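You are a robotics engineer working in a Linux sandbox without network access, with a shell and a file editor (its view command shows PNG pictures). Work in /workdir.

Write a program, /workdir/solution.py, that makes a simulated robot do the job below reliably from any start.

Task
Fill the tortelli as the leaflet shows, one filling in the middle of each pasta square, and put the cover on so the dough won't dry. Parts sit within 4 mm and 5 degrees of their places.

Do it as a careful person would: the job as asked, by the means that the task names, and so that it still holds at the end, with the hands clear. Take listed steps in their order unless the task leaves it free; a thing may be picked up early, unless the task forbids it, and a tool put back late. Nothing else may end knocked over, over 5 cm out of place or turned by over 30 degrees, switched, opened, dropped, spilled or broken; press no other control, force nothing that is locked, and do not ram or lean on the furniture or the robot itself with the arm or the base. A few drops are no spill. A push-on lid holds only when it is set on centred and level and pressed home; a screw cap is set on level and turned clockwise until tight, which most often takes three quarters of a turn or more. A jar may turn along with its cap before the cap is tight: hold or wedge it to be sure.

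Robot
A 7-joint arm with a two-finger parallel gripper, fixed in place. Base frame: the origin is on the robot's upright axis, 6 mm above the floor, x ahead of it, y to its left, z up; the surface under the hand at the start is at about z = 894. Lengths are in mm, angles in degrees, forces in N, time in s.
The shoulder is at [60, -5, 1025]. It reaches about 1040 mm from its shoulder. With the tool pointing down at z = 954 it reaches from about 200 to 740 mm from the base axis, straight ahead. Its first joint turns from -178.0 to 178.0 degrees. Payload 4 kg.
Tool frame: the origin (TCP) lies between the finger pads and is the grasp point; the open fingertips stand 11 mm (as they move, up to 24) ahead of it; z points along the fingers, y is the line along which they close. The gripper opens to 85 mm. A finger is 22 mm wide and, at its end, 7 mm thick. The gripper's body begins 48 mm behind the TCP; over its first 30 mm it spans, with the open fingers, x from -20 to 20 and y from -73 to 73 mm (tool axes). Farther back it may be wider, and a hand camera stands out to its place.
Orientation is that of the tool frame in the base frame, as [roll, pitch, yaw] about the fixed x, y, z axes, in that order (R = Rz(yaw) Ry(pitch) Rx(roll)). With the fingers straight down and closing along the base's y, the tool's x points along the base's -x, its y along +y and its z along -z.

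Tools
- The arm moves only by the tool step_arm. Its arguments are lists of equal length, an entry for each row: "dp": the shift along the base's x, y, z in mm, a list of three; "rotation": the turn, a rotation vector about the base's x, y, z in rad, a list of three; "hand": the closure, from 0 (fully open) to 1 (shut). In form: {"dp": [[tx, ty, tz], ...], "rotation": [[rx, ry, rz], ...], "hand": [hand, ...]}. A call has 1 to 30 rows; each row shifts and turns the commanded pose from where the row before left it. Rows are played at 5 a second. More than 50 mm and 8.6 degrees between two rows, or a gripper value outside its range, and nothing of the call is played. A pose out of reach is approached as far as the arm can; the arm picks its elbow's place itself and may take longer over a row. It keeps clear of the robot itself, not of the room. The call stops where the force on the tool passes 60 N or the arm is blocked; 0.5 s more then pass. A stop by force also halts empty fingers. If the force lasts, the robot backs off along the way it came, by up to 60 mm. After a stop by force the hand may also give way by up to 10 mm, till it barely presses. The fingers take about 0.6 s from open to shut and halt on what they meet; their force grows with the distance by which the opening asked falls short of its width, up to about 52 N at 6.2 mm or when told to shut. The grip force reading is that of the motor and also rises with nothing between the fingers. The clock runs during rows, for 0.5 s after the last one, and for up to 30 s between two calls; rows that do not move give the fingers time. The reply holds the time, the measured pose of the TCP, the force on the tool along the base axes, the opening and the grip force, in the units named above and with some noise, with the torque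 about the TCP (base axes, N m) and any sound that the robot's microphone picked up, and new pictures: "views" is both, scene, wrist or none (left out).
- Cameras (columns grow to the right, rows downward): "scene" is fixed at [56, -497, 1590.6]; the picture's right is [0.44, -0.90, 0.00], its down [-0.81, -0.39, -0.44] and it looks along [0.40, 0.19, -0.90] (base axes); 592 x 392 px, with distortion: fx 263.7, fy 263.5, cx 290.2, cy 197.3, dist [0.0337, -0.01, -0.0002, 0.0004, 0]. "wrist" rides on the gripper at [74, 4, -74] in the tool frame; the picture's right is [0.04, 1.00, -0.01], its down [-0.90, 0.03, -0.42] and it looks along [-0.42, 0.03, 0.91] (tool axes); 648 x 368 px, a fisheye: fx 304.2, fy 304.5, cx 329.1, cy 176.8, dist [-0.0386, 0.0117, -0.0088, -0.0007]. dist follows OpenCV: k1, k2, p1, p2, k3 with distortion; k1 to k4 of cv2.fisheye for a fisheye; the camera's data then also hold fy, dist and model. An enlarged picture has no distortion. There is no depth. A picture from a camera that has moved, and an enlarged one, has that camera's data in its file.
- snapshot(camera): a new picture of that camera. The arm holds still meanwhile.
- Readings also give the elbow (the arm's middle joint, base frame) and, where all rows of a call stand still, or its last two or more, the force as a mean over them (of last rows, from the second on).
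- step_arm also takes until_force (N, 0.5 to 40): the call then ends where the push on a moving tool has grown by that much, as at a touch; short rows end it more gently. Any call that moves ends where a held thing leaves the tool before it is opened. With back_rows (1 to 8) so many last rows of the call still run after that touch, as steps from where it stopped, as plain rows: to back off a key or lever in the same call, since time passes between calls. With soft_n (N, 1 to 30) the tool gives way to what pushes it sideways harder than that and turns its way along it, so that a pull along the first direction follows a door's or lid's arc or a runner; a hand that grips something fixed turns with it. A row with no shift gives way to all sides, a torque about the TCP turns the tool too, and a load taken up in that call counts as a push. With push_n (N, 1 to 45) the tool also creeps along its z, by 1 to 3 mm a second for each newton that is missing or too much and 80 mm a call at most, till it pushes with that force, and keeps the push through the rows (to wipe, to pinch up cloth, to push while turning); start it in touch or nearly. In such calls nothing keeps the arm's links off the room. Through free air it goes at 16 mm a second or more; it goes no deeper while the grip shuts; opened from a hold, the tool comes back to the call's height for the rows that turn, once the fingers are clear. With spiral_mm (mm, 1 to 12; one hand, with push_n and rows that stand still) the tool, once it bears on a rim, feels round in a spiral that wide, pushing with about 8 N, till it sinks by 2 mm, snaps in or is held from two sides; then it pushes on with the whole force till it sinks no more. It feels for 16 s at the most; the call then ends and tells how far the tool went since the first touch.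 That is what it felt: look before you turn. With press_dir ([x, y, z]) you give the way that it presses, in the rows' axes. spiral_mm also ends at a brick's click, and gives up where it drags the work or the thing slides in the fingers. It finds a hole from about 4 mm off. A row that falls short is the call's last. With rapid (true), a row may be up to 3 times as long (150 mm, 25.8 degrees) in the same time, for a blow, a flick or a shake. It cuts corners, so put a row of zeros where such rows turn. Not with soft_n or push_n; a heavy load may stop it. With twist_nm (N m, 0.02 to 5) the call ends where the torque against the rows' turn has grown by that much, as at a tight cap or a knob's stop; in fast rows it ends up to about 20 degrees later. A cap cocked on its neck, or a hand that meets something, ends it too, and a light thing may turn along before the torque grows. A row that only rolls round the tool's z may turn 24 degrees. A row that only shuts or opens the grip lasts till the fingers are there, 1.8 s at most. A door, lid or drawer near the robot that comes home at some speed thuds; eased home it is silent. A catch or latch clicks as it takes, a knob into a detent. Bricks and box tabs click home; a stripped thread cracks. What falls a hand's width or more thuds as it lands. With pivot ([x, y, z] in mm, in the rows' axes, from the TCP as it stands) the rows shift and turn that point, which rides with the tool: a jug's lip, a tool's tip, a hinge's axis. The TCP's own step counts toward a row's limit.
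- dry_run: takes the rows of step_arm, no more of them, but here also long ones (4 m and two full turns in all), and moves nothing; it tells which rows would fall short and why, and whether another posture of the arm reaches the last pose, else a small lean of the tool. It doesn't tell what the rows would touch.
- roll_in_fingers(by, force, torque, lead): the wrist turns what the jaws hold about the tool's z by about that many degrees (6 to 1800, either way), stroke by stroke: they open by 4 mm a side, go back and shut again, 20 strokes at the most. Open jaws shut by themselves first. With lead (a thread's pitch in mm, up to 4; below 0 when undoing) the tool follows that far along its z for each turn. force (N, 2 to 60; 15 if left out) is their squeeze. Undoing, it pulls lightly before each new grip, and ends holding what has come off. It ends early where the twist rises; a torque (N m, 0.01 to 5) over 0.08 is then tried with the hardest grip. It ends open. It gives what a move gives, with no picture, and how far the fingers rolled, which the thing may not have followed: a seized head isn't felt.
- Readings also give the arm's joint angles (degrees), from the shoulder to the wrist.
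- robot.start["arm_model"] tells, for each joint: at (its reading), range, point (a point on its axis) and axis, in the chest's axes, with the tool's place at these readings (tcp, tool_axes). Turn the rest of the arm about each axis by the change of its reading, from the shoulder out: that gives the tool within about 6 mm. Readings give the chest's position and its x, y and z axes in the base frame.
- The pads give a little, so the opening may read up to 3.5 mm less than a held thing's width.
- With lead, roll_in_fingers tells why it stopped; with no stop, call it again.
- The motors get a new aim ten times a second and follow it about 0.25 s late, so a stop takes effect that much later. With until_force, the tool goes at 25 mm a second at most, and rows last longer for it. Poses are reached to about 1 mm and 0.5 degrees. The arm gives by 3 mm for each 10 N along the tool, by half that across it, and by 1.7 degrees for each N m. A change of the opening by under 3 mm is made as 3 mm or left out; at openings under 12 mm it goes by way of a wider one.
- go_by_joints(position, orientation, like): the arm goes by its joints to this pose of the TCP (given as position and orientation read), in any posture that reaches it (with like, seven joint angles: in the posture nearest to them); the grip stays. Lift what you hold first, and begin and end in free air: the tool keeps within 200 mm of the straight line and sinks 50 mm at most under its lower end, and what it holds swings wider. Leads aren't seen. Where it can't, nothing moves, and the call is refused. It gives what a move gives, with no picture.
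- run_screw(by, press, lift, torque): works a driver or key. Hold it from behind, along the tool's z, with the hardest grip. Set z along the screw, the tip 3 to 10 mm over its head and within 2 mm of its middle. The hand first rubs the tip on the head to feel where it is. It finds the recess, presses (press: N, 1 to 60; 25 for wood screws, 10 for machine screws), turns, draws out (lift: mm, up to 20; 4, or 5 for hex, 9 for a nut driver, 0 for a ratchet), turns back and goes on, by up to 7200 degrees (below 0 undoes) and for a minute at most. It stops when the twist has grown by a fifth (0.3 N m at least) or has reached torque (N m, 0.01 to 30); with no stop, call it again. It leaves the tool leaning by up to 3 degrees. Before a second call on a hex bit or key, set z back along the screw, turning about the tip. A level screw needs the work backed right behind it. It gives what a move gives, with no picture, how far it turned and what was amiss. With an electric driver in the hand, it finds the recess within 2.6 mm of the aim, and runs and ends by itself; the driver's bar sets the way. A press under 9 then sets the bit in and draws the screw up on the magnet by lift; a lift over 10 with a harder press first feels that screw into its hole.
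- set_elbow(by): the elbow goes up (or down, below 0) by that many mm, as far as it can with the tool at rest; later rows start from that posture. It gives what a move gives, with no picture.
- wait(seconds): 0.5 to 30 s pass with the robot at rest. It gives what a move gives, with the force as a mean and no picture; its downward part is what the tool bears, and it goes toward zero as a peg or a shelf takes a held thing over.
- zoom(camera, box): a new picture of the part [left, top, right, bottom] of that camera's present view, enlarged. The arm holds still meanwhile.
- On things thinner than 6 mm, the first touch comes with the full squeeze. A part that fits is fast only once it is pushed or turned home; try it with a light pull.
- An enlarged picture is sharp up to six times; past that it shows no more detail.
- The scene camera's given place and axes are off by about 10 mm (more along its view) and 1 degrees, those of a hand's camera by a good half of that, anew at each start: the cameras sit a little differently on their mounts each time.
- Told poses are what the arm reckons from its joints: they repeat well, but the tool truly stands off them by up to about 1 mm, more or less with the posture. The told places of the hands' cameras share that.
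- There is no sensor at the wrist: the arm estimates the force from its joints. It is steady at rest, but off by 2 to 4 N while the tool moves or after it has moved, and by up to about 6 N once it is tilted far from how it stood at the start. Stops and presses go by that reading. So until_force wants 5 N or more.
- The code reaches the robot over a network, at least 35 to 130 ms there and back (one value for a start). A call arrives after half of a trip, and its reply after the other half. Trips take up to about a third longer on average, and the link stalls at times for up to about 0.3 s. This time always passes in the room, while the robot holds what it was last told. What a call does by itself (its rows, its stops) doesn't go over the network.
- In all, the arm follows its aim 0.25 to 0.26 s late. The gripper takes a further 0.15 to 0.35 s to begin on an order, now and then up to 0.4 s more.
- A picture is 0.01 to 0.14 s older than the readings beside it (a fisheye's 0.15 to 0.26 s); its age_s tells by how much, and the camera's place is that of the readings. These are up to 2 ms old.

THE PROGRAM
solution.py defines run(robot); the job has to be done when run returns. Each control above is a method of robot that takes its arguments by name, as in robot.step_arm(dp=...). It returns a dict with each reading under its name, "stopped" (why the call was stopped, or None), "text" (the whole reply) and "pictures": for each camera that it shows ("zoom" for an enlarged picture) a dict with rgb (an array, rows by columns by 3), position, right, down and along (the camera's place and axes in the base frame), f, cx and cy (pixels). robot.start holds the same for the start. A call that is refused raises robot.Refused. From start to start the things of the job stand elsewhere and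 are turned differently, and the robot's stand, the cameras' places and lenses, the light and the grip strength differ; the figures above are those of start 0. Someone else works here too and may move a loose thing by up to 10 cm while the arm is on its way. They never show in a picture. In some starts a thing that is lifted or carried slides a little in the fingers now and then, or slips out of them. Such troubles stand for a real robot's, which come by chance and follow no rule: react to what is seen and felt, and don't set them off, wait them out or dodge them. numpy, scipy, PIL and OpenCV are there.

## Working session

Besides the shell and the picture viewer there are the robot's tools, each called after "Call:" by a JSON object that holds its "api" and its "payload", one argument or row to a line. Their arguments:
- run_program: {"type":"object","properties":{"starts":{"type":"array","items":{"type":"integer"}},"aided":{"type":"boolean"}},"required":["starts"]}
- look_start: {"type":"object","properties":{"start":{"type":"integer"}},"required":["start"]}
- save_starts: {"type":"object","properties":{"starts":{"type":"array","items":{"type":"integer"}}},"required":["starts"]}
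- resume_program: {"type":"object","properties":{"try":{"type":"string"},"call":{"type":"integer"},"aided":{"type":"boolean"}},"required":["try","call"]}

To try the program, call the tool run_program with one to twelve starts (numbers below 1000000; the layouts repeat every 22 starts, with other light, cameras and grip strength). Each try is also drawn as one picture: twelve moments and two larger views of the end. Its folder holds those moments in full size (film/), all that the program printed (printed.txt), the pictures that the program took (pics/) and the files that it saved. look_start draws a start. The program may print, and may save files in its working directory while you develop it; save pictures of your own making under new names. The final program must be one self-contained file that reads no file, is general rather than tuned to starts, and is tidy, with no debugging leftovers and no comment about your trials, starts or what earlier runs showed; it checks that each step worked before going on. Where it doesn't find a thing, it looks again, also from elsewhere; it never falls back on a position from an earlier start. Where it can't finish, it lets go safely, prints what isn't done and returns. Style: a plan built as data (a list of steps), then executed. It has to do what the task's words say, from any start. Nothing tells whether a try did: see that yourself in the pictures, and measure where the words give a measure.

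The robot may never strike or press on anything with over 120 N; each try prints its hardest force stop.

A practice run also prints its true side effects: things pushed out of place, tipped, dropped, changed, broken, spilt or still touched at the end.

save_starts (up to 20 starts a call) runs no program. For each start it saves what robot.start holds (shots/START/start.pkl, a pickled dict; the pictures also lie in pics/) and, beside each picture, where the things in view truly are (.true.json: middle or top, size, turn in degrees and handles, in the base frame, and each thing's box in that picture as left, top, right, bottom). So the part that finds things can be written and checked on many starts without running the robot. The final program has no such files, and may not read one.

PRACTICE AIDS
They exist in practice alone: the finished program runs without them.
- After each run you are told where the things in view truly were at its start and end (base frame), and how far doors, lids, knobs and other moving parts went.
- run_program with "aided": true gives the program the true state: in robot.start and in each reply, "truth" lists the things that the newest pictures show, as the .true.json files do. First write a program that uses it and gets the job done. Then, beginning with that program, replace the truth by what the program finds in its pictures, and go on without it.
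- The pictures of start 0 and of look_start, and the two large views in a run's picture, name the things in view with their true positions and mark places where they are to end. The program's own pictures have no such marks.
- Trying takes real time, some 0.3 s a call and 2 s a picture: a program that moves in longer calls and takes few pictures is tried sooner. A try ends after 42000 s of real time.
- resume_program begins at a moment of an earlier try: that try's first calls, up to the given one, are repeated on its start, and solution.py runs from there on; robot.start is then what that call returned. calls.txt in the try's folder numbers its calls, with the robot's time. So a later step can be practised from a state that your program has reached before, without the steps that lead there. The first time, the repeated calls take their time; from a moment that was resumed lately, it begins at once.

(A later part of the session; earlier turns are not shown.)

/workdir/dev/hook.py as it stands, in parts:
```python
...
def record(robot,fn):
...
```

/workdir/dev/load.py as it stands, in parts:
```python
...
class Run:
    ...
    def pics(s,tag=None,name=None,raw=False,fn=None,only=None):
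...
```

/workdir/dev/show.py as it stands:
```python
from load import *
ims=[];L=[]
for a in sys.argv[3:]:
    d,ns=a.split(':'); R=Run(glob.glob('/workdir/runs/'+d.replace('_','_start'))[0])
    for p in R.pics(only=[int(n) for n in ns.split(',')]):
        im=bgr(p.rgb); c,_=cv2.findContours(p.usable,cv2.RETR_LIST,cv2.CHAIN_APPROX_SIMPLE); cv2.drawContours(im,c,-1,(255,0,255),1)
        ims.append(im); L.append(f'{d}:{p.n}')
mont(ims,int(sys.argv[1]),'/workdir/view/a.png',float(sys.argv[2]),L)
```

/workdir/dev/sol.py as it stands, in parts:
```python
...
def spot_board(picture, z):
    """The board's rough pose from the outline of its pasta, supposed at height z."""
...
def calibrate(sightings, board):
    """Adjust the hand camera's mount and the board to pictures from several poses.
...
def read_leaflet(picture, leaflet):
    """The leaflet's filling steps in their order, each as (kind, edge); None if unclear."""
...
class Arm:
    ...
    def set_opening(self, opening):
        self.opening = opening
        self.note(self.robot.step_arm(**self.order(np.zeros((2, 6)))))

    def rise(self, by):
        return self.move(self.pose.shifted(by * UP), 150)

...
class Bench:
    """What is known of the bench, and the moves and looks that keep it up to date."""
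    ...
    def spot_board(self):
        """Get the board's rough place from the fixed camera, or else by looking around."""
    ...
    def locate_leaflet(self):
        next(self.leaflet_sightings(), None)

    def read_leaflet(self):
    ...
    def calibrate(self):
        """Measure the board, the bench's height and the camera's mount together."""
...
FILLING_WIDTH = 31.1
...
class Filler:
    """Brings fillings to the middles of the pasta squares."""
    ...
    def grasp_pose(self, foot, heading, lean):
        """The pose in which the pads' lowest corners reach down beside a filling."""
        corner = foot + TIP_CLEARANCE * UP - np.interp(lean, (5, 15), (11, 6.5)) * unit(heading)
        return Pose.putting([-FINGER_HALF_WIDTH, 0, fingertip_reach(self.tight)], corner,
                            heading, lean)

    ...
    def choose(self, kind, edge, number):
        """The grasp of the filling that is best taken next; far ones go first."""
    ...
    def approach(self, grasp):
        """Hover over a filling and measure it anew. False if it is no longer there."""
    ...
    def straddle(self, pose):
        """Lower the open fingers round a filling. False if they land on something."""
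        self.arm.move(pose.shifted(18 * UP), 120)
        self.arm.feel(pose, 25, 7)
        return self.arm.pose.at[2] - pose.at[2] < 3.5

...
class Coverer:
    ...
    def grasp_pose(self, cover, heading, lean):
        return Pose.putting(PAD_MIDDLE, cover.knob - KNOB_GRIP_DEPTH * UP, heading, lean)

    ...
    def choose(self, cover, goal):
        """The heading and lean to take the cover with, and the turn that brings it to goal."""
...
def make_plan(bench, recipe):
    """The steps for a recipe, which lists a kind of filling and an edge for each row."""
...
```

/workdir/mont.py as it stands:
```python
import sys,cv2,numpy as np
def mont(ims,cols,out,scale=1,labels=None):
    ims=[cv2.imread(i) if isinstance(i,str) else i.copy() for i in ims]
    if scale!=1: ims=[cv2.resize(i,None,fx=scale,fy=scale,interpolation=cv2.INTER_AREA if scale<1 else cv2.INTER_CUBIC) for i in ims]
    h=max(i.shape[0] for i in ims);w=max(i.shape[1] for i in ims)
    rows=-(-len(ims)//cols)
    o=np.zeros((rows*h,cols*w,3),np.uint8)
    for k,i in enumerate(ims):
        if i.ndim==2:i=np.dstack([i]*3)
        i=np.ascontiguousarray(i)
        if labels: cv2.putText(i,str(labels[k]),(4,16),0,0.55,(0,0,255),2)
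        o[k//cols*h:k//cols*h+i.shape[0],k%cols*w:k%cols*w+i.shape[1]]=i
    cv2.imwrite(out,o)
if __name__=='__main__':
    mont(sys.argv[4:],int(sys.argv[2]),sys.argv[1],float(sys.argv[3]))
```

View /workdir/view/a.png

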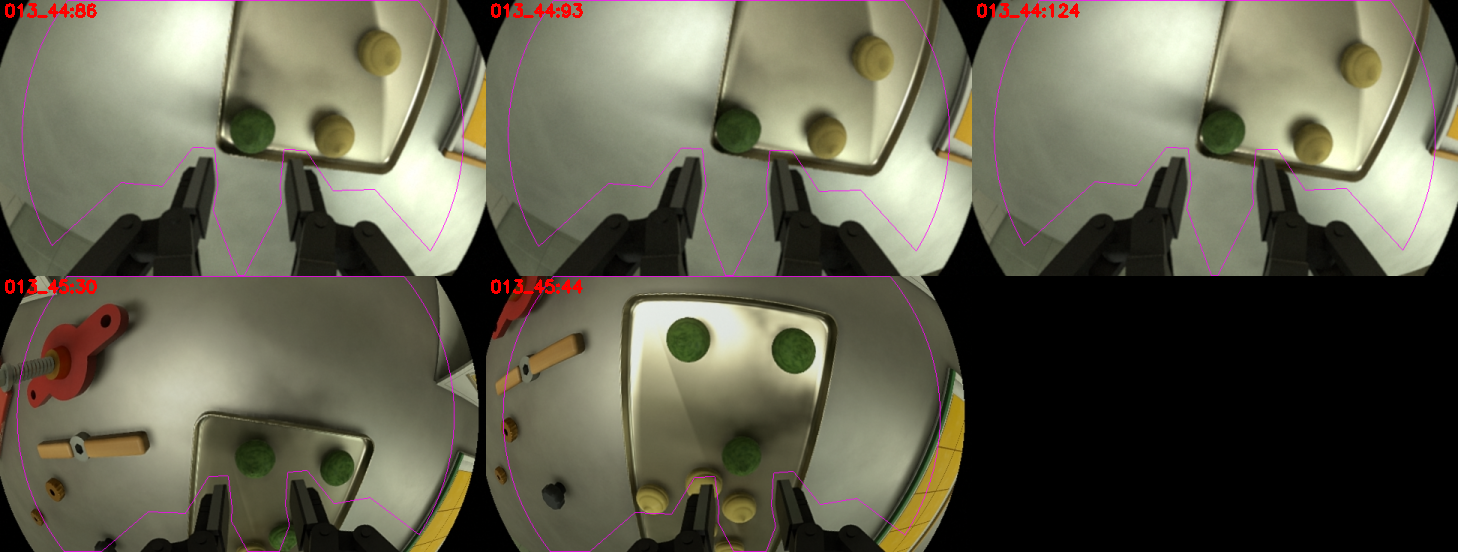

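```bash
cd /workdir/dev && python3 - <<'E'
from load import *
for s in ('013_start45','013_start44','013_start34','013_start51','012_start34','012_start51'):
    R=Run('/workdir/runs/'+s); w=FILLING_WIDTH*R.board.scale; o=f'{s} w{w:.1f}:'
    for n,c in enumerate(R.calls,1):
        if c['stack'][-1]=='set_opening' and c['stack'][-2]=='pick' and 'fill' in c['stack']:
            ask=85*(1-c['kw']['hand'][0]); r=c['reply']; r2=R.calls[n]['reply']
            if ask<w: o+=f" {n}:g{r['finger_gap']}/{r['grip_force']:.0f}N>{r2['finger_gap']}/{r2['grip_force']:.0f}"
    print(o[:520])
R=Run('/workdir/runs/013_start45'); print(R.calls[46]['reply']['text'][-400:]); print([(p.n,p.stack[-2]) for p in R.pics() if 125<p.n<150])
E
python3 show.py 3 0.75 013_45:28,51,64,81,88,95
```

```text
013_start45 w30.0: 33:g25.5/15N>36.4/0 40:g25.9/11N>36.0/0 47:g24.5/0N>36.8/0 54:g26.2/9N>26.2/8 71:g27.3/12N>27.3/12 84:g25.2/0N>36.4/0 95:g25.5/14N>36.8/0 103:g25.9/6N>36.4/0 111:g25.9/12N>36.8/0 118:g26.9/8N>26.9/8
013_start44 w31.2: 37:g29.1/16N>29.1/16 50:g28.5/15N>28.5/14 63:g29.1/18N>29.1/19 76:g29.1/16N>29.1/16 110:g30.4/24N>26.4/0 127:g29.4/24N>30.4/27 142:g27.9/10N>27.9/10 161:g29.1/16N>29.1/16 174:g29.1/16N>29.1/15 209:g29.1/14N>29.1/14 243:g29.1/13N>29.1/13 272:g29.4/14N>29.4/13
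013_start34 w30.8: 32:g28.8/14N>29.1/16 45:g29.1/13N>29.1/13 58:g29.1/15N>29.1/15 71:g29.1/12N>29.1/12 94:g28.8/12N>28.8/13 107:g28.8/12N>28.8/11 120:g29.1/12N>29.1/12 133:g28.5/11N>28.5/11 146:g28.5/11N>28.5/12 159:g29.1/12N>29.1/12
013_start51 w31.2: 32:g29.3/17N>29.3/16 45:g28.8/14N>28.8/14 58:g29.3/15N>29.3/15 71:g28.4/14N>28.4/13 84:g29.5/15N>29.5/16 97:g29.3/14N>29.3/14 110:g29.5/15N>29.5/15 123:g29.5/15N>29.5/15 136:g29.3/17N>29.3/17 149:g29.3/15N>29.3/15 166:g29.5/14N>29.5/14 179:g28.8/11N>28.8/11
012_start34 w30.8: 32:g28.8/13N>28.8/13 44:g29.1/13N>29.1/14 57:g29.1/14N>29.1/14 70:g29.1/12N>29.1/13 83:g28.8/13N>28.8/13 105:g28.8/12N>28.8/12 118:g28.8/12N>28.8/12 127:g29.1/12N>29.1/12 140:g29.1/12N>29.1/13 157:g28.5/12N>28.5/12 170:g28.5/12N>28.5/12 179:g28.5/12N>28.5/12 192:g29.1/13N>29.1/12 201:g28.8/14N>28.8/13
012_start51 w31.2: 32:g29.3/17N>29.3/17 45:g28.8/14N>28.8/14 58:g29.3/15N>29.3/15 71:g28.4/14N>28.4/14 84:g29.3/15N>29.3/15 97:g29.3/14N>29.3/16 110:g29.5/15N>29.5/15 123:g29.3/14N>29.3/14 138:g28.8/11N>28.8/12 152:g29.5/15N>29.5/15 219:g29.5/16N>29.5/16
st_torque: [0.12, -0.04, 0.04]
finger_gap: 24.5
grip_force: 0.1
joint angles: [11.6, 45.7, -10.5, 60.1, 8.0, 75.0, -4.6]
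elbow: [354.9, 55.0, 1320.0]
joints allow a turn about the tool's z of: [190.0, -200.0]
chest position: [-0.0, -0.1, 1024.9]
chest axes: [[1.0, 0.0, 0.0], [0.0, 1.0, 0.0], [0.0, 0.0, 1.0]]
stopped in row 2: the held thing left the tool; the commanded pose is now the measured one
[(126, 'look_at'), (129, 'search'), (132, 'search'), (135, 'search'), (138, 'search'), (141, 'search'), (144, 'search'), (147, 'search')]
```

View /workdir/view/a.png

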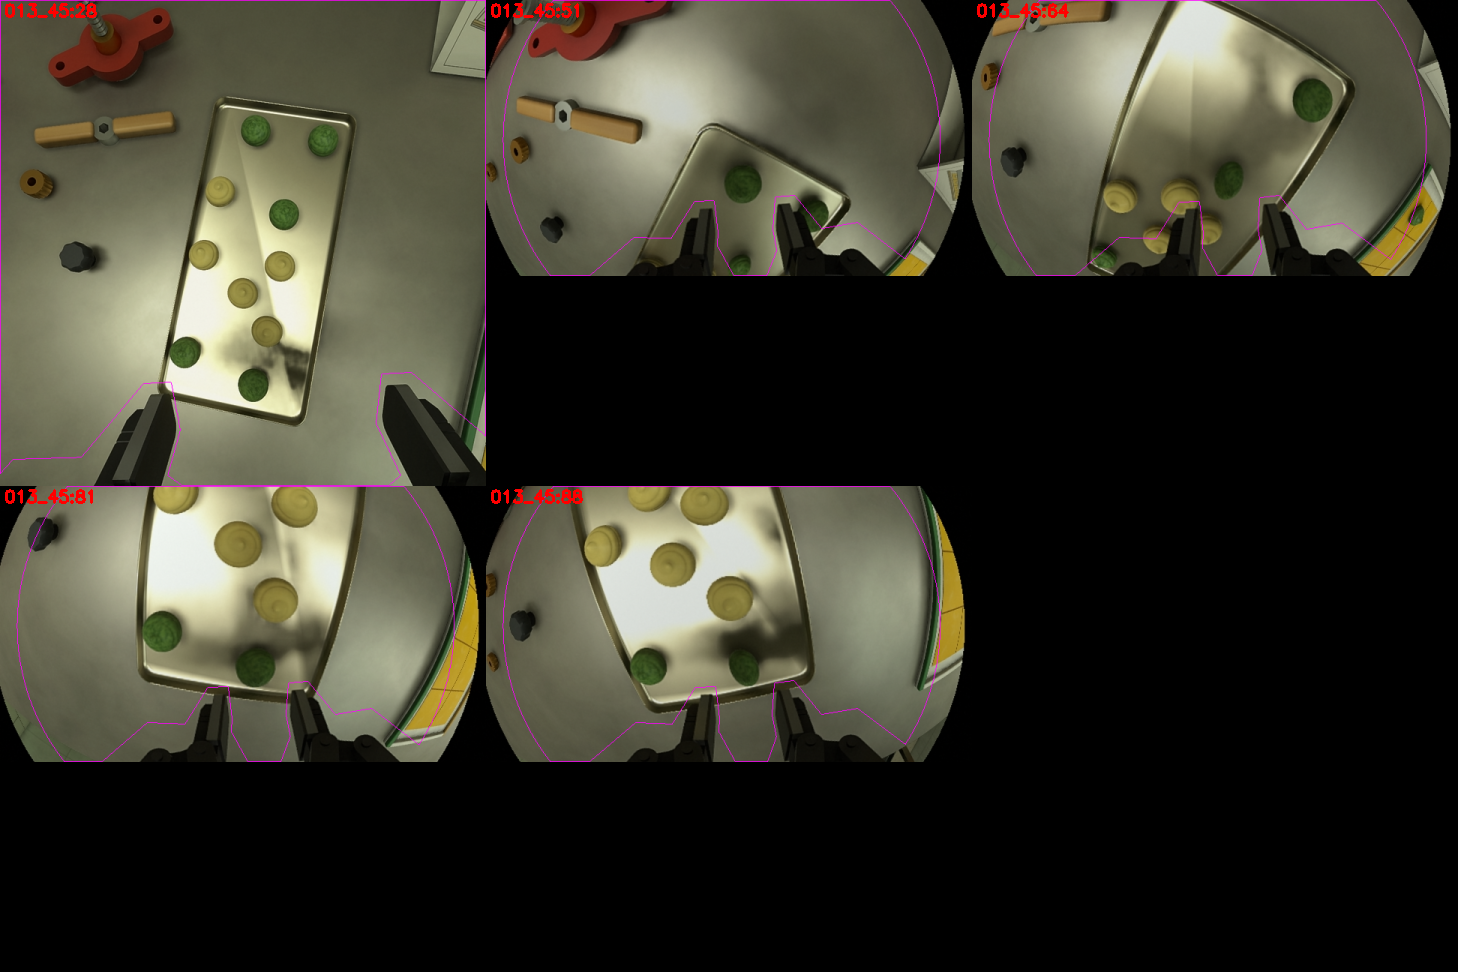

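```bash
cd /workdir && sed -n 44,48p runs/013_start45/calls.txt | cut -c1-200; head -c 1500 runs/011_start0/printed.txt; cat > solution.py <<'E'
import numpy as np
def run(robot):
    def go(gap,n=1,dz=0):
        r=robot.step_arm(dp=[[0,0,dz/n]]*n,rotation=[[0,0,0]]*n,hand=[1-gap/85]*n); print(gap,'t',r['time_s'],'z',r['position'][2],'gap',r['finger_gap'],'F',r['grip_force'],r['contact_force'],r['stopped'] or ''); return r
    print(robot.start['position'])
    for g in (33,29.5,29.5,36,28.5,28.5,28.5,36,27.5,27.5,27.5,36,26.5,26.5,26.5,36,25.5,25.5,25.5,36): go(g)
E
```

```text
44 65.5 s snapshot
45 66.9 s step_arm
46 68.3 s step_arm
47 70.1 s step_arm
48 71.5 s step_arm
```

Call:
{"api": "resume_program", "payload": {
  "try": "013_start45",
  "call": 46
}}

```text
start 45: the program ran to its end; ended at 88 s after 20 calls; force stops 0; side effects: the hand isn't clear of tt spinach; picture: runs/014_start45/film.png
truly, at the start (base frame, mm): lined tortelli board middle [582.0, -128.0, 906.0], turned 2.0 degrees; frozen chickpea filling middle [573.0, 233.0, 914.0], turned -134.0 degrees; frozen chickpea filling middle [548.0, 185.0, 914.0], turned 118.0 degrees; frozen chickpea filling middle [584.0, 158.0, 914.0], turned 110.0 degrees; frozen chickpea filling middle [639.0, 236.0, 914.0], turned 38.0 degrees; frozen chickpea filling middle [520.0, 152.0, 914.0], turned -57.0 degrees; frozen spinach filling middle [468.0, 149.0, 914.0], turned 72.0 degrees; frozen spinach filling middle [709.0, 220.0, 914.0], turned -49.0 degrees; frozen spinach filling middle [717.0, 153.0, 914.0], turned 83.0 degrees; frozen spinach filling middle [635.0, 169.0, 914.0], turned 77.0 degrees; frozen spinach filling middle [477.0, 222.0, 914.0], turned -142.0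 degrees; clear pasta cover middle [696.0, -452.0, 932.0], turned 5.0 degrees; filling tray middle [589.0, 182.0, 905.0], turned -84.0 degrees
truly, at the end (base frame, mm): lined tortelli board middle [582.0, -128.0, 906.0], turned 2.0 degrees; frozen chickpea filling middle [573.0, 233.0, 914.0], turned -134.0 degrees; frozen chickpea filling middle [548.0, 185.0, 914.0], turned 118.0 degrees; frozen chickpea filling middle [584.0, 158.0, 914.0], turned 110.0 degrees; frozen chickpea filling middle [602.0, 192.0, 914.0], turned 37.0 degrees; frozen chickpea filling middle [520.0, 152.0, 914.0], turned -57.0 degrees; frozen spinach filling middle [468.0, 149.0, 914.0], turned 72.0 degrees; frozen spinach filling middle [709.0, 221.0, 914.0], turned -50.0 degrees; frozen spinach filling middle [717.0, 153.0, 914.0], turned 83.0 degrees; frozen spinach filling middle [635.0, 168.0, 914.0], turned 77.0 degrees; frozen spinach filling middle [477.0, 222.0, 914.0], turned -142.0 degrees; clear pasta cover middle [696.0, -452.0, 932.0], turned 5.0 degrees; filling tray middle [589.0, 182.0, 905.0], turned -84.0 degrees; wooden cross handle middle [670.0, 373.0, 907.0], turned -68.0 degrees; black top knob middle [535.0, 350.0, 913.0], turned -79.0 degrees; press head middle [749.0, 386.0, 957.0], turned -49.0 degrees
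[635.7, 168.7, 928.0]
33 t 69.6 z 929.1 gap 33.2 F 0.0 [-0.7, -1.0, -0.4] 
29.5 t 70.8 z 929.0 gap 29.0 F 0.8 [-0.5, -0.9, -0.2] 
29.5 t 71.6 z 929.0 gap 29.0 F 0.8 [-0.7, -1.1, -0.6] 
36 t 72.8 z 929.1 gap 36.0 F 0.1 [-0.8, -1.0, -0.3] 
28.5 t 73.9 z 929.1 gap 28.7 F 3.6 [-0.6, -1.0, -0.1] 
28.5 t 74.7 z 929.1 gap 28.7 F 3.2 [-0.7, -0.9, -0.1] 
28.5 t 75.5 z 929.1 gap 28.7 F 3.3 [-0.5, -1.1, -0.2] 
36 t 76.9 z 928.7 gap 36.4 F 0.1 [-0.4, -1.2, 1.2] 
27.5 t 78.0 z 928.9 gap 28.3 F 5.7 [-0.4, -1.2, 1.4] 
27.5 t 78.8 z 928.9 gap 28.3 F 5.1 [-0.4, -1.2, 1.6] 
27.5 t 79.6 z 928.9 gap 28.3 F 5.3 [-0.3, -1.0, 1.5] 
36 t 80.8 z 928.9 gap 36.0 F 0.2 [-0.3, -1.2, 1.1] 
26.5 t 81.9 z 929.1 gap 27.3 F 11.3 [-0.3, -1.0, 1.5] 
26.5 t 82.7 z 929.1 gap 27.3 F 11.1 [-0.2, -1.0, 1.7] 
26.5 t 83.5 z 929.1 gap 27.3 F 11.5 [-0.3, -1.0, 1.7] 
36 t 84.6 z 928.1 gap 36.4 F 0.0 [0.3, -0.3, 1.3] 
25.5 t 85.8 z 928.5 gap 27.3 F 10.0 [0.2, -0.2, 1.7] 
25.5 t 86.6 z 928.5 gap 27.3 F 10.3 [0.3, -0.1, 1.8] 
25.5 t 87.4 z 928.5 gap 27.3 F 9.8 [0.3, -0.2, 1.8] 
36 t 88.3 z 928.3 gap 36.4 F 0.1 [0.3, -0.1, 1.3]
```

```bash
cd /workdir && cat > solution.py <<'E'
import sys; sys.path.insert(0,'/workdir/dev')
import sol,hook,numpy as np
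from sol import *
def exp(robot):
    b=Bench(robot); b.board=b.spot_board(); b.locate_leaflet(); b.calibrate(); sol.make_plan(b,b.read_leaflet()); f=Filler(b); a=b.arm
    for kind,edge in(('spinach','green'),('chickpea','ochre'),('spinach','green')):
        try:
            for _ in range(3):
                g=f.choose(kind,edge,3)
                if f.approach(g): break
        except GiveUp as e: print('X',e); continue
        f.straddle(f.grasp_pose(g.filling.foot,g.heading,g.lean)); o=f'X {kind[:4]} w{f.width:.1f} l{g.lean}:'
        for d in (1,1.5,2,2.5,3,3.5,4,5,6,7,8,10,14,30):
            a.set_opening(max(0,f.width-d)); r=robot.calls[-1]['reply']; o+=f" {d}:{f.width-a.gap:.1f}/{r['grip_force']:.0f}"
            a.set_opening(f.wide)
            if r['stopped']: o+='!'; break
        print(o); a.rise(50); b.fillings.remove(g.filling); f.failed+=[replace(g,heading=h) for h in range(0,180,10)]
def run(robot): hook.record(robot,exp)
E
```

```text
(no output)
```

Call:
{"api": "run_program", "payload": {
  "starts": [45,44,47,48,49],
  "aided": true
}}

```text
start 45: the program ran to its end; ended at 122 s after 85 calls; force stops 0; side effects: tt chickpea broken; tt spinach broken; tt spinach broken; picture: runs/015_start45/film.png
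truly, at the start (base frame, mm): lined tortelli board middle [582.0, -128.0, 906.0], turned 2.0 degrees; frozen chickpea filling middle [573.0, 233.0, 914.0], turned -134.0 degrees; frozen chickpea filling middle [548.0, 185.0, 914.0], turned 118.0 degrees; frozen chickpea filling middle [584.0, 158.0, 914.0], turned 110.0 degrees; frozen chickpea filling middle [639.0, 236.0, 914.0], turned 38.0 degrees; frozen chickpea filling middle [520.0, 152.0, 914.0], turned -57.0 degrees; frozen spinach filling middle [468.0, 149.0, 914.0], turned 72.0 degrees; frozen spinach filling middle [709.0, 220.0, 914.0], turned -49.0 degrees; frozen spinach filling middle [717.0, 153.0, 914.0], turned 83.0 degrees; frozen spinach filling middle [635.0, 169.0, 914.0], turned 77.0 degrees; frozen spinach filling middle [477.0, 222.0, 914.0], turned -142.0 degrees; clear pasta cover middle [696.0, -452.0, 932.0], turned 5.0 degrees; filling tray middle [589.0, 182.0, 905.0], turned -84.0 degrees
truly, at the end (base frame, mm): lined tortelli board middle [582.0, -128.0, 906.0], turned 2.0 degrees; frozen chickpea filling middle [573.0, 233.0, 914.0], turned -134.0 degrees; frozen chickpea filling middle [548.0, 185.0, 914.0], turned 118.0 degrees; frozen chickpea filling middle [584.0, 158.0, 914.0], turned 110.0 degrees; frozen chickpea filling middle [639.0, 236.0, 914.0], turned 38.0 degrees; frozen chickpea filling middle [520.0, 152.0, 914.0], turned -57.0 degrees; frozen spinach filling middle [468.0, 149.0, 914.0], turned 72.0 degrees; frozen spinach filling middle [709.0, 220.0, 914.0], turned -49.0 degrees; frozen spinach filling middle [717.0, 153.0, 914.0], turned 83.0 degrees; frozen spinach filling middle [635.0, 169.0, 914.0], turned 77.0 degrees; frozen spinach filling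 middle [477.0, 222.0, 914.0], turned -142.0 degrees; clear pasta cover middle [696.0, -452.0, 932.0], turned 5.0 degrees; filling tray middle [589.0, 182.0, 905.0], turned -84.0 degrees; black top knob middle [535.0, 350.0, 913.0], turned -79.0 degrees; wooden cross handle middle [670.0, 373.0, 907.0], turned -68.0 degrees; press head middle [749.0, 386.0, 957.0], turned -49.0 degrees

start 44: the program ran to its end; ended at 173 s after 119 calls; force stops 0; side effects: tt chickpea broken; tt spinach broken; tt spinach broken; picture: runs/015_start44/film.png
truly, at the start (base frame, mm): lined tortelli board middle [478.0, -361.0, 901.0], turned -125.0 degrees; frozen chickpea filling middle [750.0, -200.0, 910.0], turned 166.0 degrees; frozen chickpea filling middle [757.0, -91.0, 910.0], turned -119.0 degrees; frozen chickpea filling middle [631.0, -90.0, 910.0], turned -33.0 degrees; frozen chickpea filling middle [583.0, -43.0, 910.0], turned -136.0 degrees; frozen chickpea filling middle [791.0, -126.0, 910.0], turned -14.0 degrees; frozen spinach filling middle [645.0, -27.0, 910.0], turned 171.0 degrees; frozen spinach filling middle [668.0, -116.0, 910.0], turned 93.0 degrees; frozen spinach filling middle [698.0, -61.0, 910.0], turned -46.0 degrees; frozen spinach filling middle [610.0, 10.0, 910.0], turned 173.0 degrees; frozen spinach filling middle [694.0, -166.0, 910.0], turned -48.0 degrees; clear pasta cover middle [257.0, -647.0, 928.0], turned -31.0 degrees
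truly, at the end (base frame, mm): lined tortelli board middle [478.0, -361.0, 901.0], turned -125.0 degrees; frozen chickpea filling middle [750.0, -200.0, 910.0], turned 166.0 degrees; frozen chickpea filling middle [757.0, -91.0, 910.0], turned -119.0 degrees; frozen chickpea filling middle [631.0, -90.0, 910.0], turned -33.0 degrees; frozen chickpea filling middle [583.0, -43.0, 910.0], turned -136.0 degrees; frozen chickpea filling middle [791.0, -126.0, 910.0], turned -14.0 degrees; frozen spinach filling middle [645.0, -27.0, 910.0], turned 171.0 degrees; frozen spinach filling middle [668.0, -115.0, 910.0], turned 94.0 degrees; frozen spinach filling middle [698.0, -61.0, 910.0], turned -43.0 degrees; frozen spinach filling middle [610.0, 10.0, 910.0], turned 173.0 degrees; frozen spinach filling middle [694.0, -166.0, 910.0], turned -48.0 degrees; clear pasta cover middle [257.0, -647.0, 928.0], turned -31.0 degrees; filling tray middle [681.0, -97.0, 900.0], turned -123.0 degrees; black top knob middle [795.0, 55.0, 908.0], turned 171.0 degrees; wooden cross handle middle [860.0, 39.0, 902.0], turned -141.0 degrees; press head middle [926.0, -26.0, 951.0], turned -111.0 degrees

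start 47: the program ran to its end; ended at 57 s after 43 calls; force stops 0; side effects: none; picture: runs/015_start47/film.png
truly, at the start (base frame, mm): lined tortelli board middle [569.0, -423.0, 898.0], turned -69.0 degrees; frozen spinach filling middle [489.0, -84.0, 907.0], turned -19.0 degrees; frozen spinach filling middle [497.0, -27.0, 907.0], turned 134.0 degrees; frozen spinach filling middle [554.0, -45.0, 907.0], turned 175.0 degrees; frozen spinach filling middle [729.0, -113.0, 907.0], turned 23.0 degrees; frozen spinach filling middle [699.0, -185.0, 907.0], turned 40.0 degrees; frozen chickpea filling middle [547.0, -102.0, 907.0], turned -119.0 degrees; frozen chickpea filling middle [586.0, -128.0, 907.0], turned 135.0 degrees; frozen chickpea filling middle [623.0, -80.0, 907.0], turned -50.0 degrees; frozen chickpea filling middle [642.0, -148.0, 907.0], turned 152.0 degrees; frozen chickpea filling middle [680.0, -111.0, 907.0], turned -91.0 degrees; clear pasta cover middle [693.0, -746.0, 924.0], turned -6.0 degrees; filling tray middle [606.0, -103.0, 898.0], turned -108.0 degrees
truly, at the end (base frame, mm): lined tortelli board middle [569.0, -423.0, 898.0], turned -69.0 degrees; frozen spinach filling middle [489.0, -84.0, 907.0], turned -19.0 degrees; frozen spinach filling middle [497.0, -27.0, 907.0], turned 134.0 degrees; frozen spinach filling middle [554.0, -45.0, 907.0], turned 175.0 degrees; frozen spinach filling middle [729.0, -113.0, 907.0], turned 23.0 degrees; frozen spinach filling middle [699.0, -185.0, 907.0], turned 40.0 degrees; frozen chickpea filling middle [547.0, -102.0, 907.0], turned -119.0 degrees; frozen chickpea filling middle [586.0, -128.0, 907.0], turned 135.0 degrees; frozen chickpea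 filling middle [623.0, -80.0, 907.0], turned -50.0 degrees; frozen chickpea filling middle [642.0, -148.0, 907.0], turned 152.0 degrees; frozen chickpea filling middle [680.0, -111.0, 907.0], turned -91.0 degrees; clear pasta cover middle [693.0, -746.0, 924.0], turned -6.0 degrees; tortelli leaflet middle [835.0, -443.0, 1016.0], turned -91.0 degrees; filling tray middle [606.0, -103.0, 898.0], turned -108.0 degrees
EXC GiveUp("the board can't be measured")

start 48: the program ran to its end; ended at 130 s after 92 calls; force stops 0; side effects: tt chickpea broken; tt spinach broken; picture: runs/015_start48/film.png
truly, at the start (base frame, mm): lined tortelli board middle [507.0, -418.0, 912.0], turned -22.0 degrees; frozen chickpea filling middle [629.0, -45.0, 920.0], turned 143.0 degrees; frozen chickpea filling middle [565.0, -153.0, 920.0], turned -72.0 degrees; frozen chickpea filling middle [729.0, -126.0, 920.0], turned 48.0 degrees; frozen chickpea filling middle [679.0, -50.0, 920.0], turned 85.0 degrees; frozen chickpea filling middle [627.0, -115.0, 920.0], turned 66.0 degrees; frozen spinach filling middle [529.0, -122.0, 920.0], turned -147.0 degrees; frozen spinach filling middle [563.0, -89.0, 920.0], turned 68.0 degrees; frozen spinach filling middle [677.0, -129.0, 920.0], turned -129.0 degrees; frozen spinach filling middle [743.0, -78.0, 920.0], turned -143.0 degrees; frozen spinach filling middle [508.0, -82.0, 920.0], turned 7.0 degrees; clear pasta cover middle [553.0, -686.0, 939.0], turned 2.0 degrees
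truly, at the end (base frame, mm): lined tortelli board middle [507.0, -418.0, 912.0], turned -22.0 degrees; frozen chickpea filling middle [629.0, -45.0, 920.0], turned 143.0 degrees; frozen chickpea filling middle [565.0, -153.0, 920.0], turned -72.0 degrees; frozen chickpea filling middle [729.0, -126.0, 920.0], turned 48.0 degrees; frozen chickpea filling middle [679.0, -50.0, 920.0], turned 85.0 degrees; frozen chickpea filling middle [627.0, -115.0, 920.0], turned 66.0 degrees; frozen spinach filling middle [529.0, -122.0, 920.0], turned -147.0 degrees; frozen spinach filling middle [563.0, -89.0, 920.0], turned 68.0 degrees; frozen spinach filling middle [678.0, -129.0, 920.0], turned -128.0 degrees; frozen spinach filling middle [744.0, -78.0, 920.0], turned -142.0 degrees; frozen spinach filling middle [508.0, -82.0, 920.0], turned 7.0 degrees; clear pasta cover middle [553.0, -686.0, 939.0], turned 2.0 degrees; filling tray middle [631.0, -101.0, 910.0], turned -87.0 degrees; black top knob middle [553.0, 15.0, 917.0], turned -149.0 degrees; wooden cross handle middle [638.0, 93.0, 913.0], turned -135.0 degrees; press head middle [764.0, 161.0, 956.0], turned -110.0 degrees

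start 49: the program ran to its end; ended at 155 s after 111 calls; force stops 0; side effects: tt chickpea broken; tt spinach broken; picture: runs/015_start49/film.png
truly, at the start (base frame, mm): lined tortelli board middle [516.0, -335.0, 904.0], turned -82.0 degrees; frozen spinach filling middle [649.0, 49.0, 913.0], turned 131.0 degrees; frozen spinach filling middle [513.0, -65.0, 913.0], turned -10.0 degrees; frozen spinach filling middle [574.0, -36.0, 913.0], turned -11.0 degrees; frozen spinach filling middle [603.0, 33.0, 913.0], turned -139.0 degrees; frozen spinach filling middle [658.0, 4.0, 913.0], turned 74.0 degrees; frozen chickpea filling middle [423.0, -9.0, 913.0], turned 65.0 degrees; frozen chickpea filling middle [514.0, 2.0, 913.0], turned -27.0 degrees; frozen chickpea filling middle [560.0, 30.0, 913.0], turned 151.0 degrees; frozen chickpea filling middle [617.0, -19.0, 913.0], turned -15.0 degrees; frozen chickpea filling middle [460.0, -84.0, 913.0], turned -147.0 degrees; clear pasta cover middle [691.0, -664.0, 931.0], turned 24.0 degrees; black top knob middle [474.0, 151.0, 911.0], turned -44.0 degrees; thumb nut middle [464.0, 222.0, 904.0], turned -39.0 degrees; filling tray middle [561.0, -3.0, 903.0], turned -69.0 degrees; wooden cross handle middle [574.0, 229.0, 905.0], turned -73.0 degrees
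truly, at the end (base frame, mm): lined tortelli board middle [516.0, -335.0, 904.0], turned -82.0 degrees; frozen spinach filling middle [649.0, 51.0, 913.0], turned 132.0 degrees; frozen spinach filling middle [513.0, -65.0, 913.0], turned -10.0 degrees; frozen spinach filling middle [574.0, -36.0, 913.0], turned -11.0 degrees; frozen spinach filling middle [603.0, 33.0, 913.0], turned -139.0 degrees; frozen spinach filling middle [658.0, 4.0, 913.0], turned 74.0 degrees; frozen chickpea filling middle [423.0, -9.0, 913.0], turned 65.0 degrees; frozen chickpea filling middle [514.0, 2.0, 913.0], turned -27.0 degrees; frozen chickpea filling middle [560.0, 30.0, 913.0], turned 151.0 degrees; frozen chickpea filling middle [618.0, -20.0, 913.0], turned -16.0 degrees; frozen chickpea filling middle [460.0, -84.0, 913.0], turned -147.0 degrees; clear pasta cover middle [691.0, -664.0, 931.0], turned 24.0 degrees; filling tray middle [561.0, -3.0, 903.0], turned -69.0 degrees; wooden cross handle middle [574.0, 229.0, 905.0], turned -73.0 degrees; black top knob middle [474.0, 151.0, 911.0], turned -44.0 degrees; press head middle [655.0, 288.0, 953.0], turned -87.0 degrees
```

```bash
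cd /workdir && grep -E '^X|Error' runs/015_start*/log.txt | cut -c15-
```

```text
44/log.txt:X spin w31.3 l0: 1:0.9/2 1.5:0.9/1 2:1.2/3 2.5:1.9/6 3:1.9/6 3.5:1.9/7 4:2.2/11 5:2.5/14 6:2.5/21 7:3.4/26 8:4.0/27 10:5.6/35 14:7.7/43 30:14.6/80
44/log.txt:X chic w31.3 l15: 1:0.6/1 1.5:0.9/2 2:1.2/5 2.5:1.2/6 3:1.2/7 3.5:0.6/0 4:4.0/0 5:4.9/1 6:5.3/3 7:7.4/0!
44/log.txt:X spin w31.3 l0: 1:0.9/0 1.5:0.9/0 2:1.9/2 2.5:2.2/5 3:2.2/5 3.5:2.2/7 4:2.5/8 5:2.5/12 6:3.4/18 7:3.7/23 8:4.9/25 10:6.2/28 14:9.0/37 30:17.4/79
45/log.txt:X spin w30.1 l5: 1:0.4/0 1.5:1.4/1 2:1.4/2 2.5:1.8/4 3:2.1/5 3.5:2.1/6 4:3.9/0!
45/log.txt:X chic w30.1 l0: 1:0.4/1 1.5:1.1/2 2:1.4/4 2.5:2.5/9 3:2.1/6 3.5:2.1/8 4:2.8/11 5:5.3/0!
45/log.txt:X spin w30.1 l0: 1:1.1/2 1.5:1.1/1 2:1.4/4 2.5:1.8/6 3:1.8/6 3.5:2.8/0!
48/log.txt:X spin w31.5 l5: 1:0.7/0 1.5:1.6/1 2:1.6/1 2.5:1.8/3 3:1.8/5 3.5:2.2/7!
48/log.txt:X chic w31.5 l5: 1:0.3/1 1.5:0.7/4 2:1.1/5 2.5:1.1/6 3:-7.0/0!
48/log.txt:X spin w31.5 l0: 1:0.7/2 1.5:0.7/2 2:1.1/3 2.5:5.5/43 3:3.1/0 3.5:3.1/0 4:4.0/2 5:4.2/3 6:5.1/11 7:4.7/10 8:5.5/18 10:5.5/30 14:8.4/40 30:13.0/75
49/log.txt:X spin w31.5 l0: 1:0.8/1 1.5:0.8/1 2:1.2/4 2.5:1.5/4 3:1.5/6 3.5:1.5/7 4:1.9/11 5:1.9/12 6:2.3/19 7:2.6/23 8:2.6/30 10:4.1/34 14:6.7/44 30:12.3/75
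49/log.txt:X chic w31.5 l0: 1:1.2/1 1.5:1.2/0 2:1.5/3 2.5:1.9/4 3:1.9/5 3.5:1.9/6 4:2.3/11 5:2.6/14 6:2.6/19 7:3.0/22 8:3.0/28 10:4.1/35 14:6.3/45 30:10.8/75
49/log.txt:X spin w31.5 l0: 1:0.4/0 1.5:1.2/2 2:1.2/5 2.5:1.2/6 3:1.5/6 3.5:-6.6/0!
```

```bash
cd /workdir/dev && python3 - <<'E'
from load import *
for s in (44,45,48,49):
    R=Run(f'/workdir/runs/015_start{s}'); w=FILLING_WIDTH*R.board.scale; t=0; o=f'{s} floor {R.board.table+4:.1f} true {[t["foot_top_z"][0] for t in R.start["truth"] if "frozen" in t["name"]][0]}'
    for n,c in enumerate(R.calls,1):
        r=c['reply']
        if 'time_s' not in r: continue
        dt=r['time_s']-t; t=r['time_s']
        if c['stack'][-2]=='feel': o+=f"\n  #{n} z{r['position'][2]}"
        if c['stack'][-1]=='set_opening':
            ask=85*(1-c['kw']['hand'][0])
            if ask<w: d=w-ask
            if d<5.1 and d>1.9: o+=(f" |{d:.1f} " if ask<w else ' o')+f"{dt:.1f}s,{w-r['finger_gap']:.1f}/{r['grip_force']:.0f},z{r['contact_force'][2]:.0f}{'!' if r['stopped'] else ''}"
    print(o)
R=Run(f'/workdir/runs/015_start48')
for n,c in enumerate(R.calls,1):
    if c['reply'].get('stopped') or c['reply'].get('grip_force',0)>42 and n<75: print(n,c['reply']['text'].split('chest axes')[1][50:], [k for k in c['reply']])
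E
```

```text
Traceback (most recent call last):
  File "<stdin>", line 8, in <module>
IndexError: list index out of range
```

```bash
cd /workdir/dev && cat > t_grip.py <<'E'
from load import *
for s in (44,45,48,49):
    R=Run(f'/workdir/runs/015_start{s}'); w=FILLING_WIDTH*R.board.scale; t=0; o=f'{s} floor {R.board.table+4:.1f} true {[t["foot_top_z"][0] for t in R.start["truth"] if "frozen" in t["name"]][0]}'
    for n,c in enumerate(R.calls,1):
        r=c['reply']
        if 'time_s' not in r: continue
        dt=r['time_s']-t; t=r['time_s']
        if 'feel' in c['stack']: o+=f"\n  #{n} z{r['position'][2]}"
        if c['stack'][-1]=='set_opening':
            ask=85*(1-c['kw']['hand'][0])
            if ask<w: d=w-ask
            if d<5.1 and d>1.9: o+=(f" |{d:.1f} " if ask<w else ' o')+f"{dt:.1f}s,{w-r['finger_gap']:.1f}/{r['grip_force']:.0f},z{r['contact_force'][2]:.0f}{'!' if r['stopped'] else ''}"
    print(o)
R=Run(f'/workdir/runs/015_start48')
for n,c in enumerate(R.calls,1):
    if c['reply'].get('stopped') or c['reply'].get('grip_force',0)>42 and n<75: print(n,c['reply']['text'].split('chest axes')[1][50:])
E
python3 t_grip.py
```

```text
44 floor 898.8 true 898.0
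  #32 z925.0 |2.0 1.4s,1.2/3,z-0 o1.4s,-6.2/0,z-0 |2.5 1.5s,1.9/6,z-0 o1.2s,-7.1/0,z-0 |3.0 1.4s,1.9/6,z-0 o1.4s,-6.8/0,z-0 |3.5 1.4s,1.9/7,z-0 o1.4s,-6.8/0,z-0 |4.0 1.4s,2.2/11,z-0 o1.4s,-5.9/0,z-0 |5.0 1.4s,2.5/14,z-0 o1.4s,-6.8/0,z0
  #65 z926.5 |2.0 1.2s,1.2/5,z1 o1.4s,-6.2/0,z1 |2.5 1.4s,1.2/6,z1 o1.5s,-7.1/0,z1 |3.0 1.4s,1.2/7,z1 o1.4s,-6.8/0,z1 |3.5 1.7s,0.6/0,z1 o1.4s,-6.8/0,z1 |4.0 1.4s,4.0/0,z0 o1.4s,-6.8/0,z0 |5.0 1.4s,4.9/1,z1 o1.4s,-7.1/0,z0
  #90 z924.6 |2.0 1.2s,1.9/2,z0 o1.2s,-6.2/0,z0 |2.5 1.2s,2.2/5,z0 o1.4s,-6.8/0,z0 |3.0 1.4s,2.2/5,z1 o1.4s,-6.2/0,z0 |3.5 1.2s,2.2/7,z1 o1.5s,-6.2/0,z0 |4.0 1.4s,2.5/8,z1 o1.2s,-6.2/0,z0 |5.0 1.4s,2.5/12,z1 o1.4s,-6.8/0,z0
45 floor 902.4 true 903.0
  #32 z929.0 |2.0 1.4s,1.4/2,z2 o1.4s,-6.7/0,z2 |2.5 1.5s,1.8/4,z3 o1.2s,-6.7/0,z2 |3.0 1.4s,2.1/5,z2 o1.3s,-6.7/0,z3 |3.5 1.6s,2.1/6,z2 o1.4s,-6.3/0,z2 |4.0 1.8s,3.9/0,z2! o1.2s,-6.3/0,z2
  #51 z928.4 |2.0 1.4s,1.4/4,z0 o1.2s,-7.0/0,z0 |2.5 1.2s,2.5/9,z0 o1.3s,-6.7/0,z-0 |3.0 1.4s,2.1/6,z0 o1.2s,-6.3/0,z0 |3.5 1.4s,2.1/8,z1 o1.4s,-6.3/0,z-1 |4.0 1.3s,2.8/11,z-1 o1.4s,-6.3/0,z0 |5.0 1.9s,5.3/0,z1! o1.3s,-6.7/0,z1
  #72 z928.5 |2.0 1.4s,1.4/4,z2 o1.4s,-6.3/0,z1 |2.5 1.6s,1.8/6,z2 o1.3s,-7.0/0,z2 |3.0 1.4s,1.8/6,z2 o1.2s,-6.7/0,z1 |3.5 1.8s,2.8/0,z3! o1.3s,-7.0/0,z3
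48 floor 907.4 true 908.0
  #31 z933.8 |2.0 1.4s,1.6/1,z-2 o1.2s,-6.6/0,z-1 |2.5 1.4s,1.8/3,z-1 o1.3s,-7.0/0,z-2 |3.0 1.2s,1.8/5,z-1 o1.4s,-6.6/0,z-1 |3.5 2.1s,2.2/7,z-2! o1.0s,-6.1/0,z-2
  #48 z934.4 |2.0 1.3s,1.1/5,z-0 o1.4s,-6.6/0,z-0 |2.5 1.4s,1.1/6,z-0 o1.4s,-6.1/0,z-0 |3.0 2.0s,-7.0/0,z-0! o1.5s,-7.0/0,z-0
  #63 z933.4 |2.0 1.2s,1.1/3,z-0 o1.4s,-6.6/0,z-1 |2.5 1.2s,5.5/43,z-2 o1.2s,-7.0/0,z-2 |3.0 1.3s,3.1/0,z-2 o1.4s,-7.0/0,z-2 |3.5 1.2s,3.1/0,z-2 o1.4s,-7.0/0,z-2 |4.0 1.2s,4.0/2,z-2 o1.2s,-7.0/0,z-2 |5.0 1.4s,4.2/3,z-2 o1.3s,-6.6/0,z-2
49 floor 901.1 true 901.0
  #32 z927.2 |2.0 1.3s,1.2/4,z1 o1.4s,-6.6/0,z1 |2.5 1.3s,1.5/4,z1 o1.4s,-6.2/0,z0 |3.0 1.4s,1.5/6,z1 o1.3s,-7.0/0,z0 |3.5 1.9s,1.5/7,z1 o1.1s,-7.0/0,z0 |4.0 1.4s,1.9/11,z1 o1.2s,-6.2/0,z0 |5.0 1.3s,1.9/12,z1 o1.2s,-7.0/0,z0
  #65 z926.9 |2.0 1.4s,1.5/3,z-0 o1.4s,-6.2/0,z-0 |2.5 1.3s,1.9/4,z-0 o1.4s,-7.0/0,z-0 |3.0 1.3s,1.9/5,z-0 o1.2s,-6.6/0,z-0 |3.5 1.4s,1.9/6,z-0 o1.3s,-6.6/0,z-0 |4.0 1.7s,2.3/11,z-0 o1.2s,-7.0/0,z-0 |5.0 1.3s,2.6/14,z0 o1.4s,-6.6/0,z-0
  #98 z927.2 |2.0 1.4s,1.2/5,z0 o1.3s,-6.6/0,z0 |2.5 1.2s,1.2/6,z0 o1.1s,-6.2/0,z0 |3.0 1.2s,1.5/6,z0 o1.3s,-7.0/0,z0 |3.5 2.3s,-6.6/0,z0! o1.1s,-6.6/0,z0
42 0]]
stopped in row 2: the held thing left the tool; the commanded pose is now the measured one
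57 0]]
stopped in row 2: the held thing left the tool; the commanded pose is now the measured one
70 0]]
```

```bash
cd /workdir && cat > solution.py <<'E'
import numpy as np,pickle
def run(robot):
    T=[0.0]; S=[1]; D={}
    def go(gaps,move=0):
        n=len(gaps); S[0]*=-1
        r=robot.step_arm(dp=[[0,0,move*S[0]]]*n,rotation=[[0,0,0]]*n,hand=[1-g/85 for g in gaps])
        dt=r['time_s']-T[0]; T[0]=r['time_s']; return f"{dt:.1f}:{r['finger_gap']:.1f}"+('!' if r['stopped'] else '')+(f"/{r['grip_force']:.0f}" if r['grip_force']>1 else '')
    def wait():
        r=robot.wait(seconds=0.5); T[0]=r['time_s']; return f">{r['finger_gap']:.1f}"
    f=open('out.txt','w')
    for name,gaps,move in (('still1',[28],0),('still2',[28,28],0),('move1',[28],2),('move2',[28,28],2),('move3',[28,28,28],2),('ramp',[34,31,28],2)):
        o=[]
        for i in range(24):
            go([37,37]); wait(); o.append(go(gaps,move)+wait())
        print(name,*o,file=f)
E
```

```text
(no output)
```

Call:
{"api": "run_program", "payload": {
  "starts": [45],
  "aided": true
}}

```text
start 45: the program ran to its end; ended at 683 s after 576 calls; force stops 0; side effects: none; picture: runs/016_start45/film.png
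truly, at the start (base frame, mm): lined tortelli board middle [582.0, -128.0, 906.0], turned 2.0 degrees; frozen chickpea filling middle [573.0, 233.0, 914.0], turned -134.0 degrees; frozen chickpea filling middle [548.0, 185.0, 914.0], turned 118.0 degrees; frozen chickpea filling middle [584.0, 158.0, 914.0], turned 110.0 degrees; frozen chickpea filling middle [639.0, 236.0, 914.0], turned 38.0 degrees; frozen chickpea filling middle [520.0, 152.0, 914.0], turned -57.0 degrees; frozen spinach filling middle [468.0, 149.0, 914.0], turned 72.0 degrees; frozen spinach filling middle [709.0, 220.0, 914.0], turned -49.0 degrees; frozen spinach filling middle [717.0, 153.0, 914.0], turned 83.0 degrees; frozen spinach filling middle [635.0, 169.0, 914.0], turned 77.0 degrees; frozen spinach filling middle [477.0, 222.0, 914.0], turned -142.0 degrees; clear pasta cover middle [696.0, -452.0, 932.0], turned 5.0 degrees; filling tray middle [589.0, 182.0, 905.0], turned -84.0 degrees
truly, at the end (base frame, mm): lined tortelli board middle [582.0, -128.0, 906.0], turned 2.0 degrees; frozen chickpea filling middle [573.0, 233.0, 914.0], turned -134.0 degrees; frozen chickpea filling middle [548.0, 185.0, 914.0], turned 118.0 degrees; frozen chickpea filling middle [584.0, 158.0, 914.0], turned 110.0 degrees; frozen chickpea filling middle [639.0, 236.0, 914.0], turned 38.0 degrees; frozen chickpea filling middle [520.0, 152.0, 914.0], turned -57.0 degrees; frozen spinach filling middle [468.0, 149.0, 914.0], turned 72.0 degrees; frozen spinach filling middle [709.0, 220.0, 914.0], turned -49.0 degrees; frozen spinach filling middle [717.0, 153.0, 914.0], turned 83.0 degrees; frozen spinach filling middle [635.0, 169.0, 914.0], turned 77.0 degrees; frozen spinach filling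 middle [477.0, 222.0, 914.0], turned -142.0 degrees; clear pasta cover middle [696.0, -452.0, 932.0], turned 5.0 degrees
```

```bash
cd /workdir && cat runs/016_start45/out.txt
```

```text
still1 1.0:28.3>28.3 1.2:28.3>28.3 1.0:28.3>28.3 1.2:28.3>28.3 1.2:28.3>28.3 1.4:28.3>28.3 1.2:28.3>28.3 1.2:28.3>28.3 1.2:28.3>28.3 1.1:28.3>28.3 1.2:28.3>28.3 1.2:28.3>28.3 1.0:28.3>28.3 1.2:28.3>28.3 1.2:28.3>28.3 1.2:28.3>28.3 1.1:28.3>28.3 1.2:28.3>28.3 1.2:28.3>28.3 1.2:28.3>28.3 1.2:28.3>28.3 1.2:28.3>28.3 1.2:27.6>27.6 1.4:27.6>27.6
still2 1.4:28.0>27.6 1.4:28.0>27.6 1.4:28.0>28.0 1.2:28.0>28.0 1.2:28.0>28.0 1.4:28.0>28.0 1.3:28.0>28.0 1.3:28.0>27.6 1.4:27.6>27.6 1.4:27.6>27.6 1.4:27.6>27.6 1.4:27.6>27.6 1.2:28.3>28.3 1.5:27.6>27.6 1.4:27.6>27.6 1.3:27.6>27.6 1.3:27.6>27.6 1.3:27.6>27.6 1.3:27.6>27.6 1.4:27.6>27.6 1.4:27.6>27.6 1.2:27.6>27.6 1.2:27.6>27.6 1.2:27.6>28.0
move1 1.3:28.0>27.6 1.3:27.6>28.0 1.3:28.0>28.0 1.3:27.6>27.6 1.3:28.0>27.6 1.3:27.6>27.6 1.3:28.0>27.6 1.3:28.0>28.0 1.3:28.0>27.6 1.3:28.0>27.6 1.2:28.0>28.0 1.3:28.0>28.0 1.3:28.0>28.0 1.3:28.0>28.0 1.3:28.0>28.0 1.3:28.0>28.0 1.3:28.0>28.0 1.3:28.0>27.6 1.2:28.0>28.0 1.2:28.0>28.0 1.3:28.0>28.0 1.3:27.6>28.0 1.3:27.6>27.6 1.3:27.6>27.6
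move2 1.5:28.0>27.6 1.5:28.0>28.0 1.0:28.0>28.0 1.5:28.0>28.0 1.5:28.0>28.0 1.5:28.0>28.0 1.0:28.0>28.0 1.5:28.0>28.0 0.9:28.0>28.0 1.0:28.0>28.0 1.0:28.0>28.0 1.5:28.0>28.0 1.5:28.0>28.0 1.2:28.0>28.0 0.9:28.0>28.0 1.6:28.0>28.0 1.2:28.0>28.0 1.1:28.0>28.0 1.4:28.0>28.0 1.1:28.0>28.0 1.4:28.0>28.0 1.2:28.0>28.0 1.0:28.0>28.0 1.2:28.0>28.0
move3 1.0:28.0>28.0 1.2:28.0>28.0 1.2:28.0>28.0 1.2:28.3>28.0 1.5:28.3>28.3 1.2:28.3>28.3 1.2:28.0>28.3 1.1:28.0>28.3 1.2:28.0>28.0 1.1:28.3>28.3 1.1:28.3>28.3 1.2:28.3>28.0 1.2:28.0>28.0 1.4:28.3>28.3 1.1:28.0>28.3 1.6:28.3>28.0 1.1:28.0>28.3 1.1:28.0>28.3 1.1:28.0>28.0 1.1:28.0>28.0 1.2:28.0>28.0 1.2:28.0>28.0 1.2:28.0>28.0 1.2:28.0>28.0
ramp 1.2:27.6>28.0 1.1:28.0>28.0 1.1:27.6>27.6 1.1:27.6>27.6 1.1:27.6>27.6 1.2:28.0>28.0 1.2:28.0>28.0 1.6:28.0>28.0 1.1:28.0>28.0 1.1:28.0>28.0 1.1:28.0>28.0 1.2:27.6>27.6 1.2:27.6>27.6 1.2:27.6>27.6 1.2:28.0>28.3 1.2:28.3>28.0 1.2:28.3>28.3 1.2:28.3>28.3 1.2:28.0>28.0 1.2:28.0>28.3 1.2:28.3>28.3 1.2:28.0>28.0 1.1:28.0>28.0 1.1:27.6>27.6
```

```bash
cd /workdir && cat > solution.py <<'E'
import numpy as np,pickle
def run(robot):
    T=[robot.start['time_s']]
    def go(gaps,dz=0):
        n=len(gaps)
        r=robot.step_arm(dp=[[0,0,dz/n]]*n,rotation=[[0,0,0]]*n,hand=[1-g/85 for g in gaps])
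        dt=r['time_s']-T[0]; T[0]=r['time_s']; return f"{dt:.1f}:{r['finger_gap']:.1f}/{r['grip_force']:.0f}"+('!' if r['stopped'] else ''),r
    f=open('out.txt','w'); z=robot.start['position'][2]
    for goal,ask,n in ((932,27,14),(932,25,14),(930.5,27,12),(930.5,25,12),(929,27,10),(928,27,10)):
        o=[]; z=go([36.5]*2,goal-z)[1]['position'][2]
        for i in range(n):
            s,r=go([ask]*2); o.append(s); z=go([36.5]*2)[1]['position'][2]
        print(goal,z,ask,*o,file=f)
E
```

```text
(no output)
```

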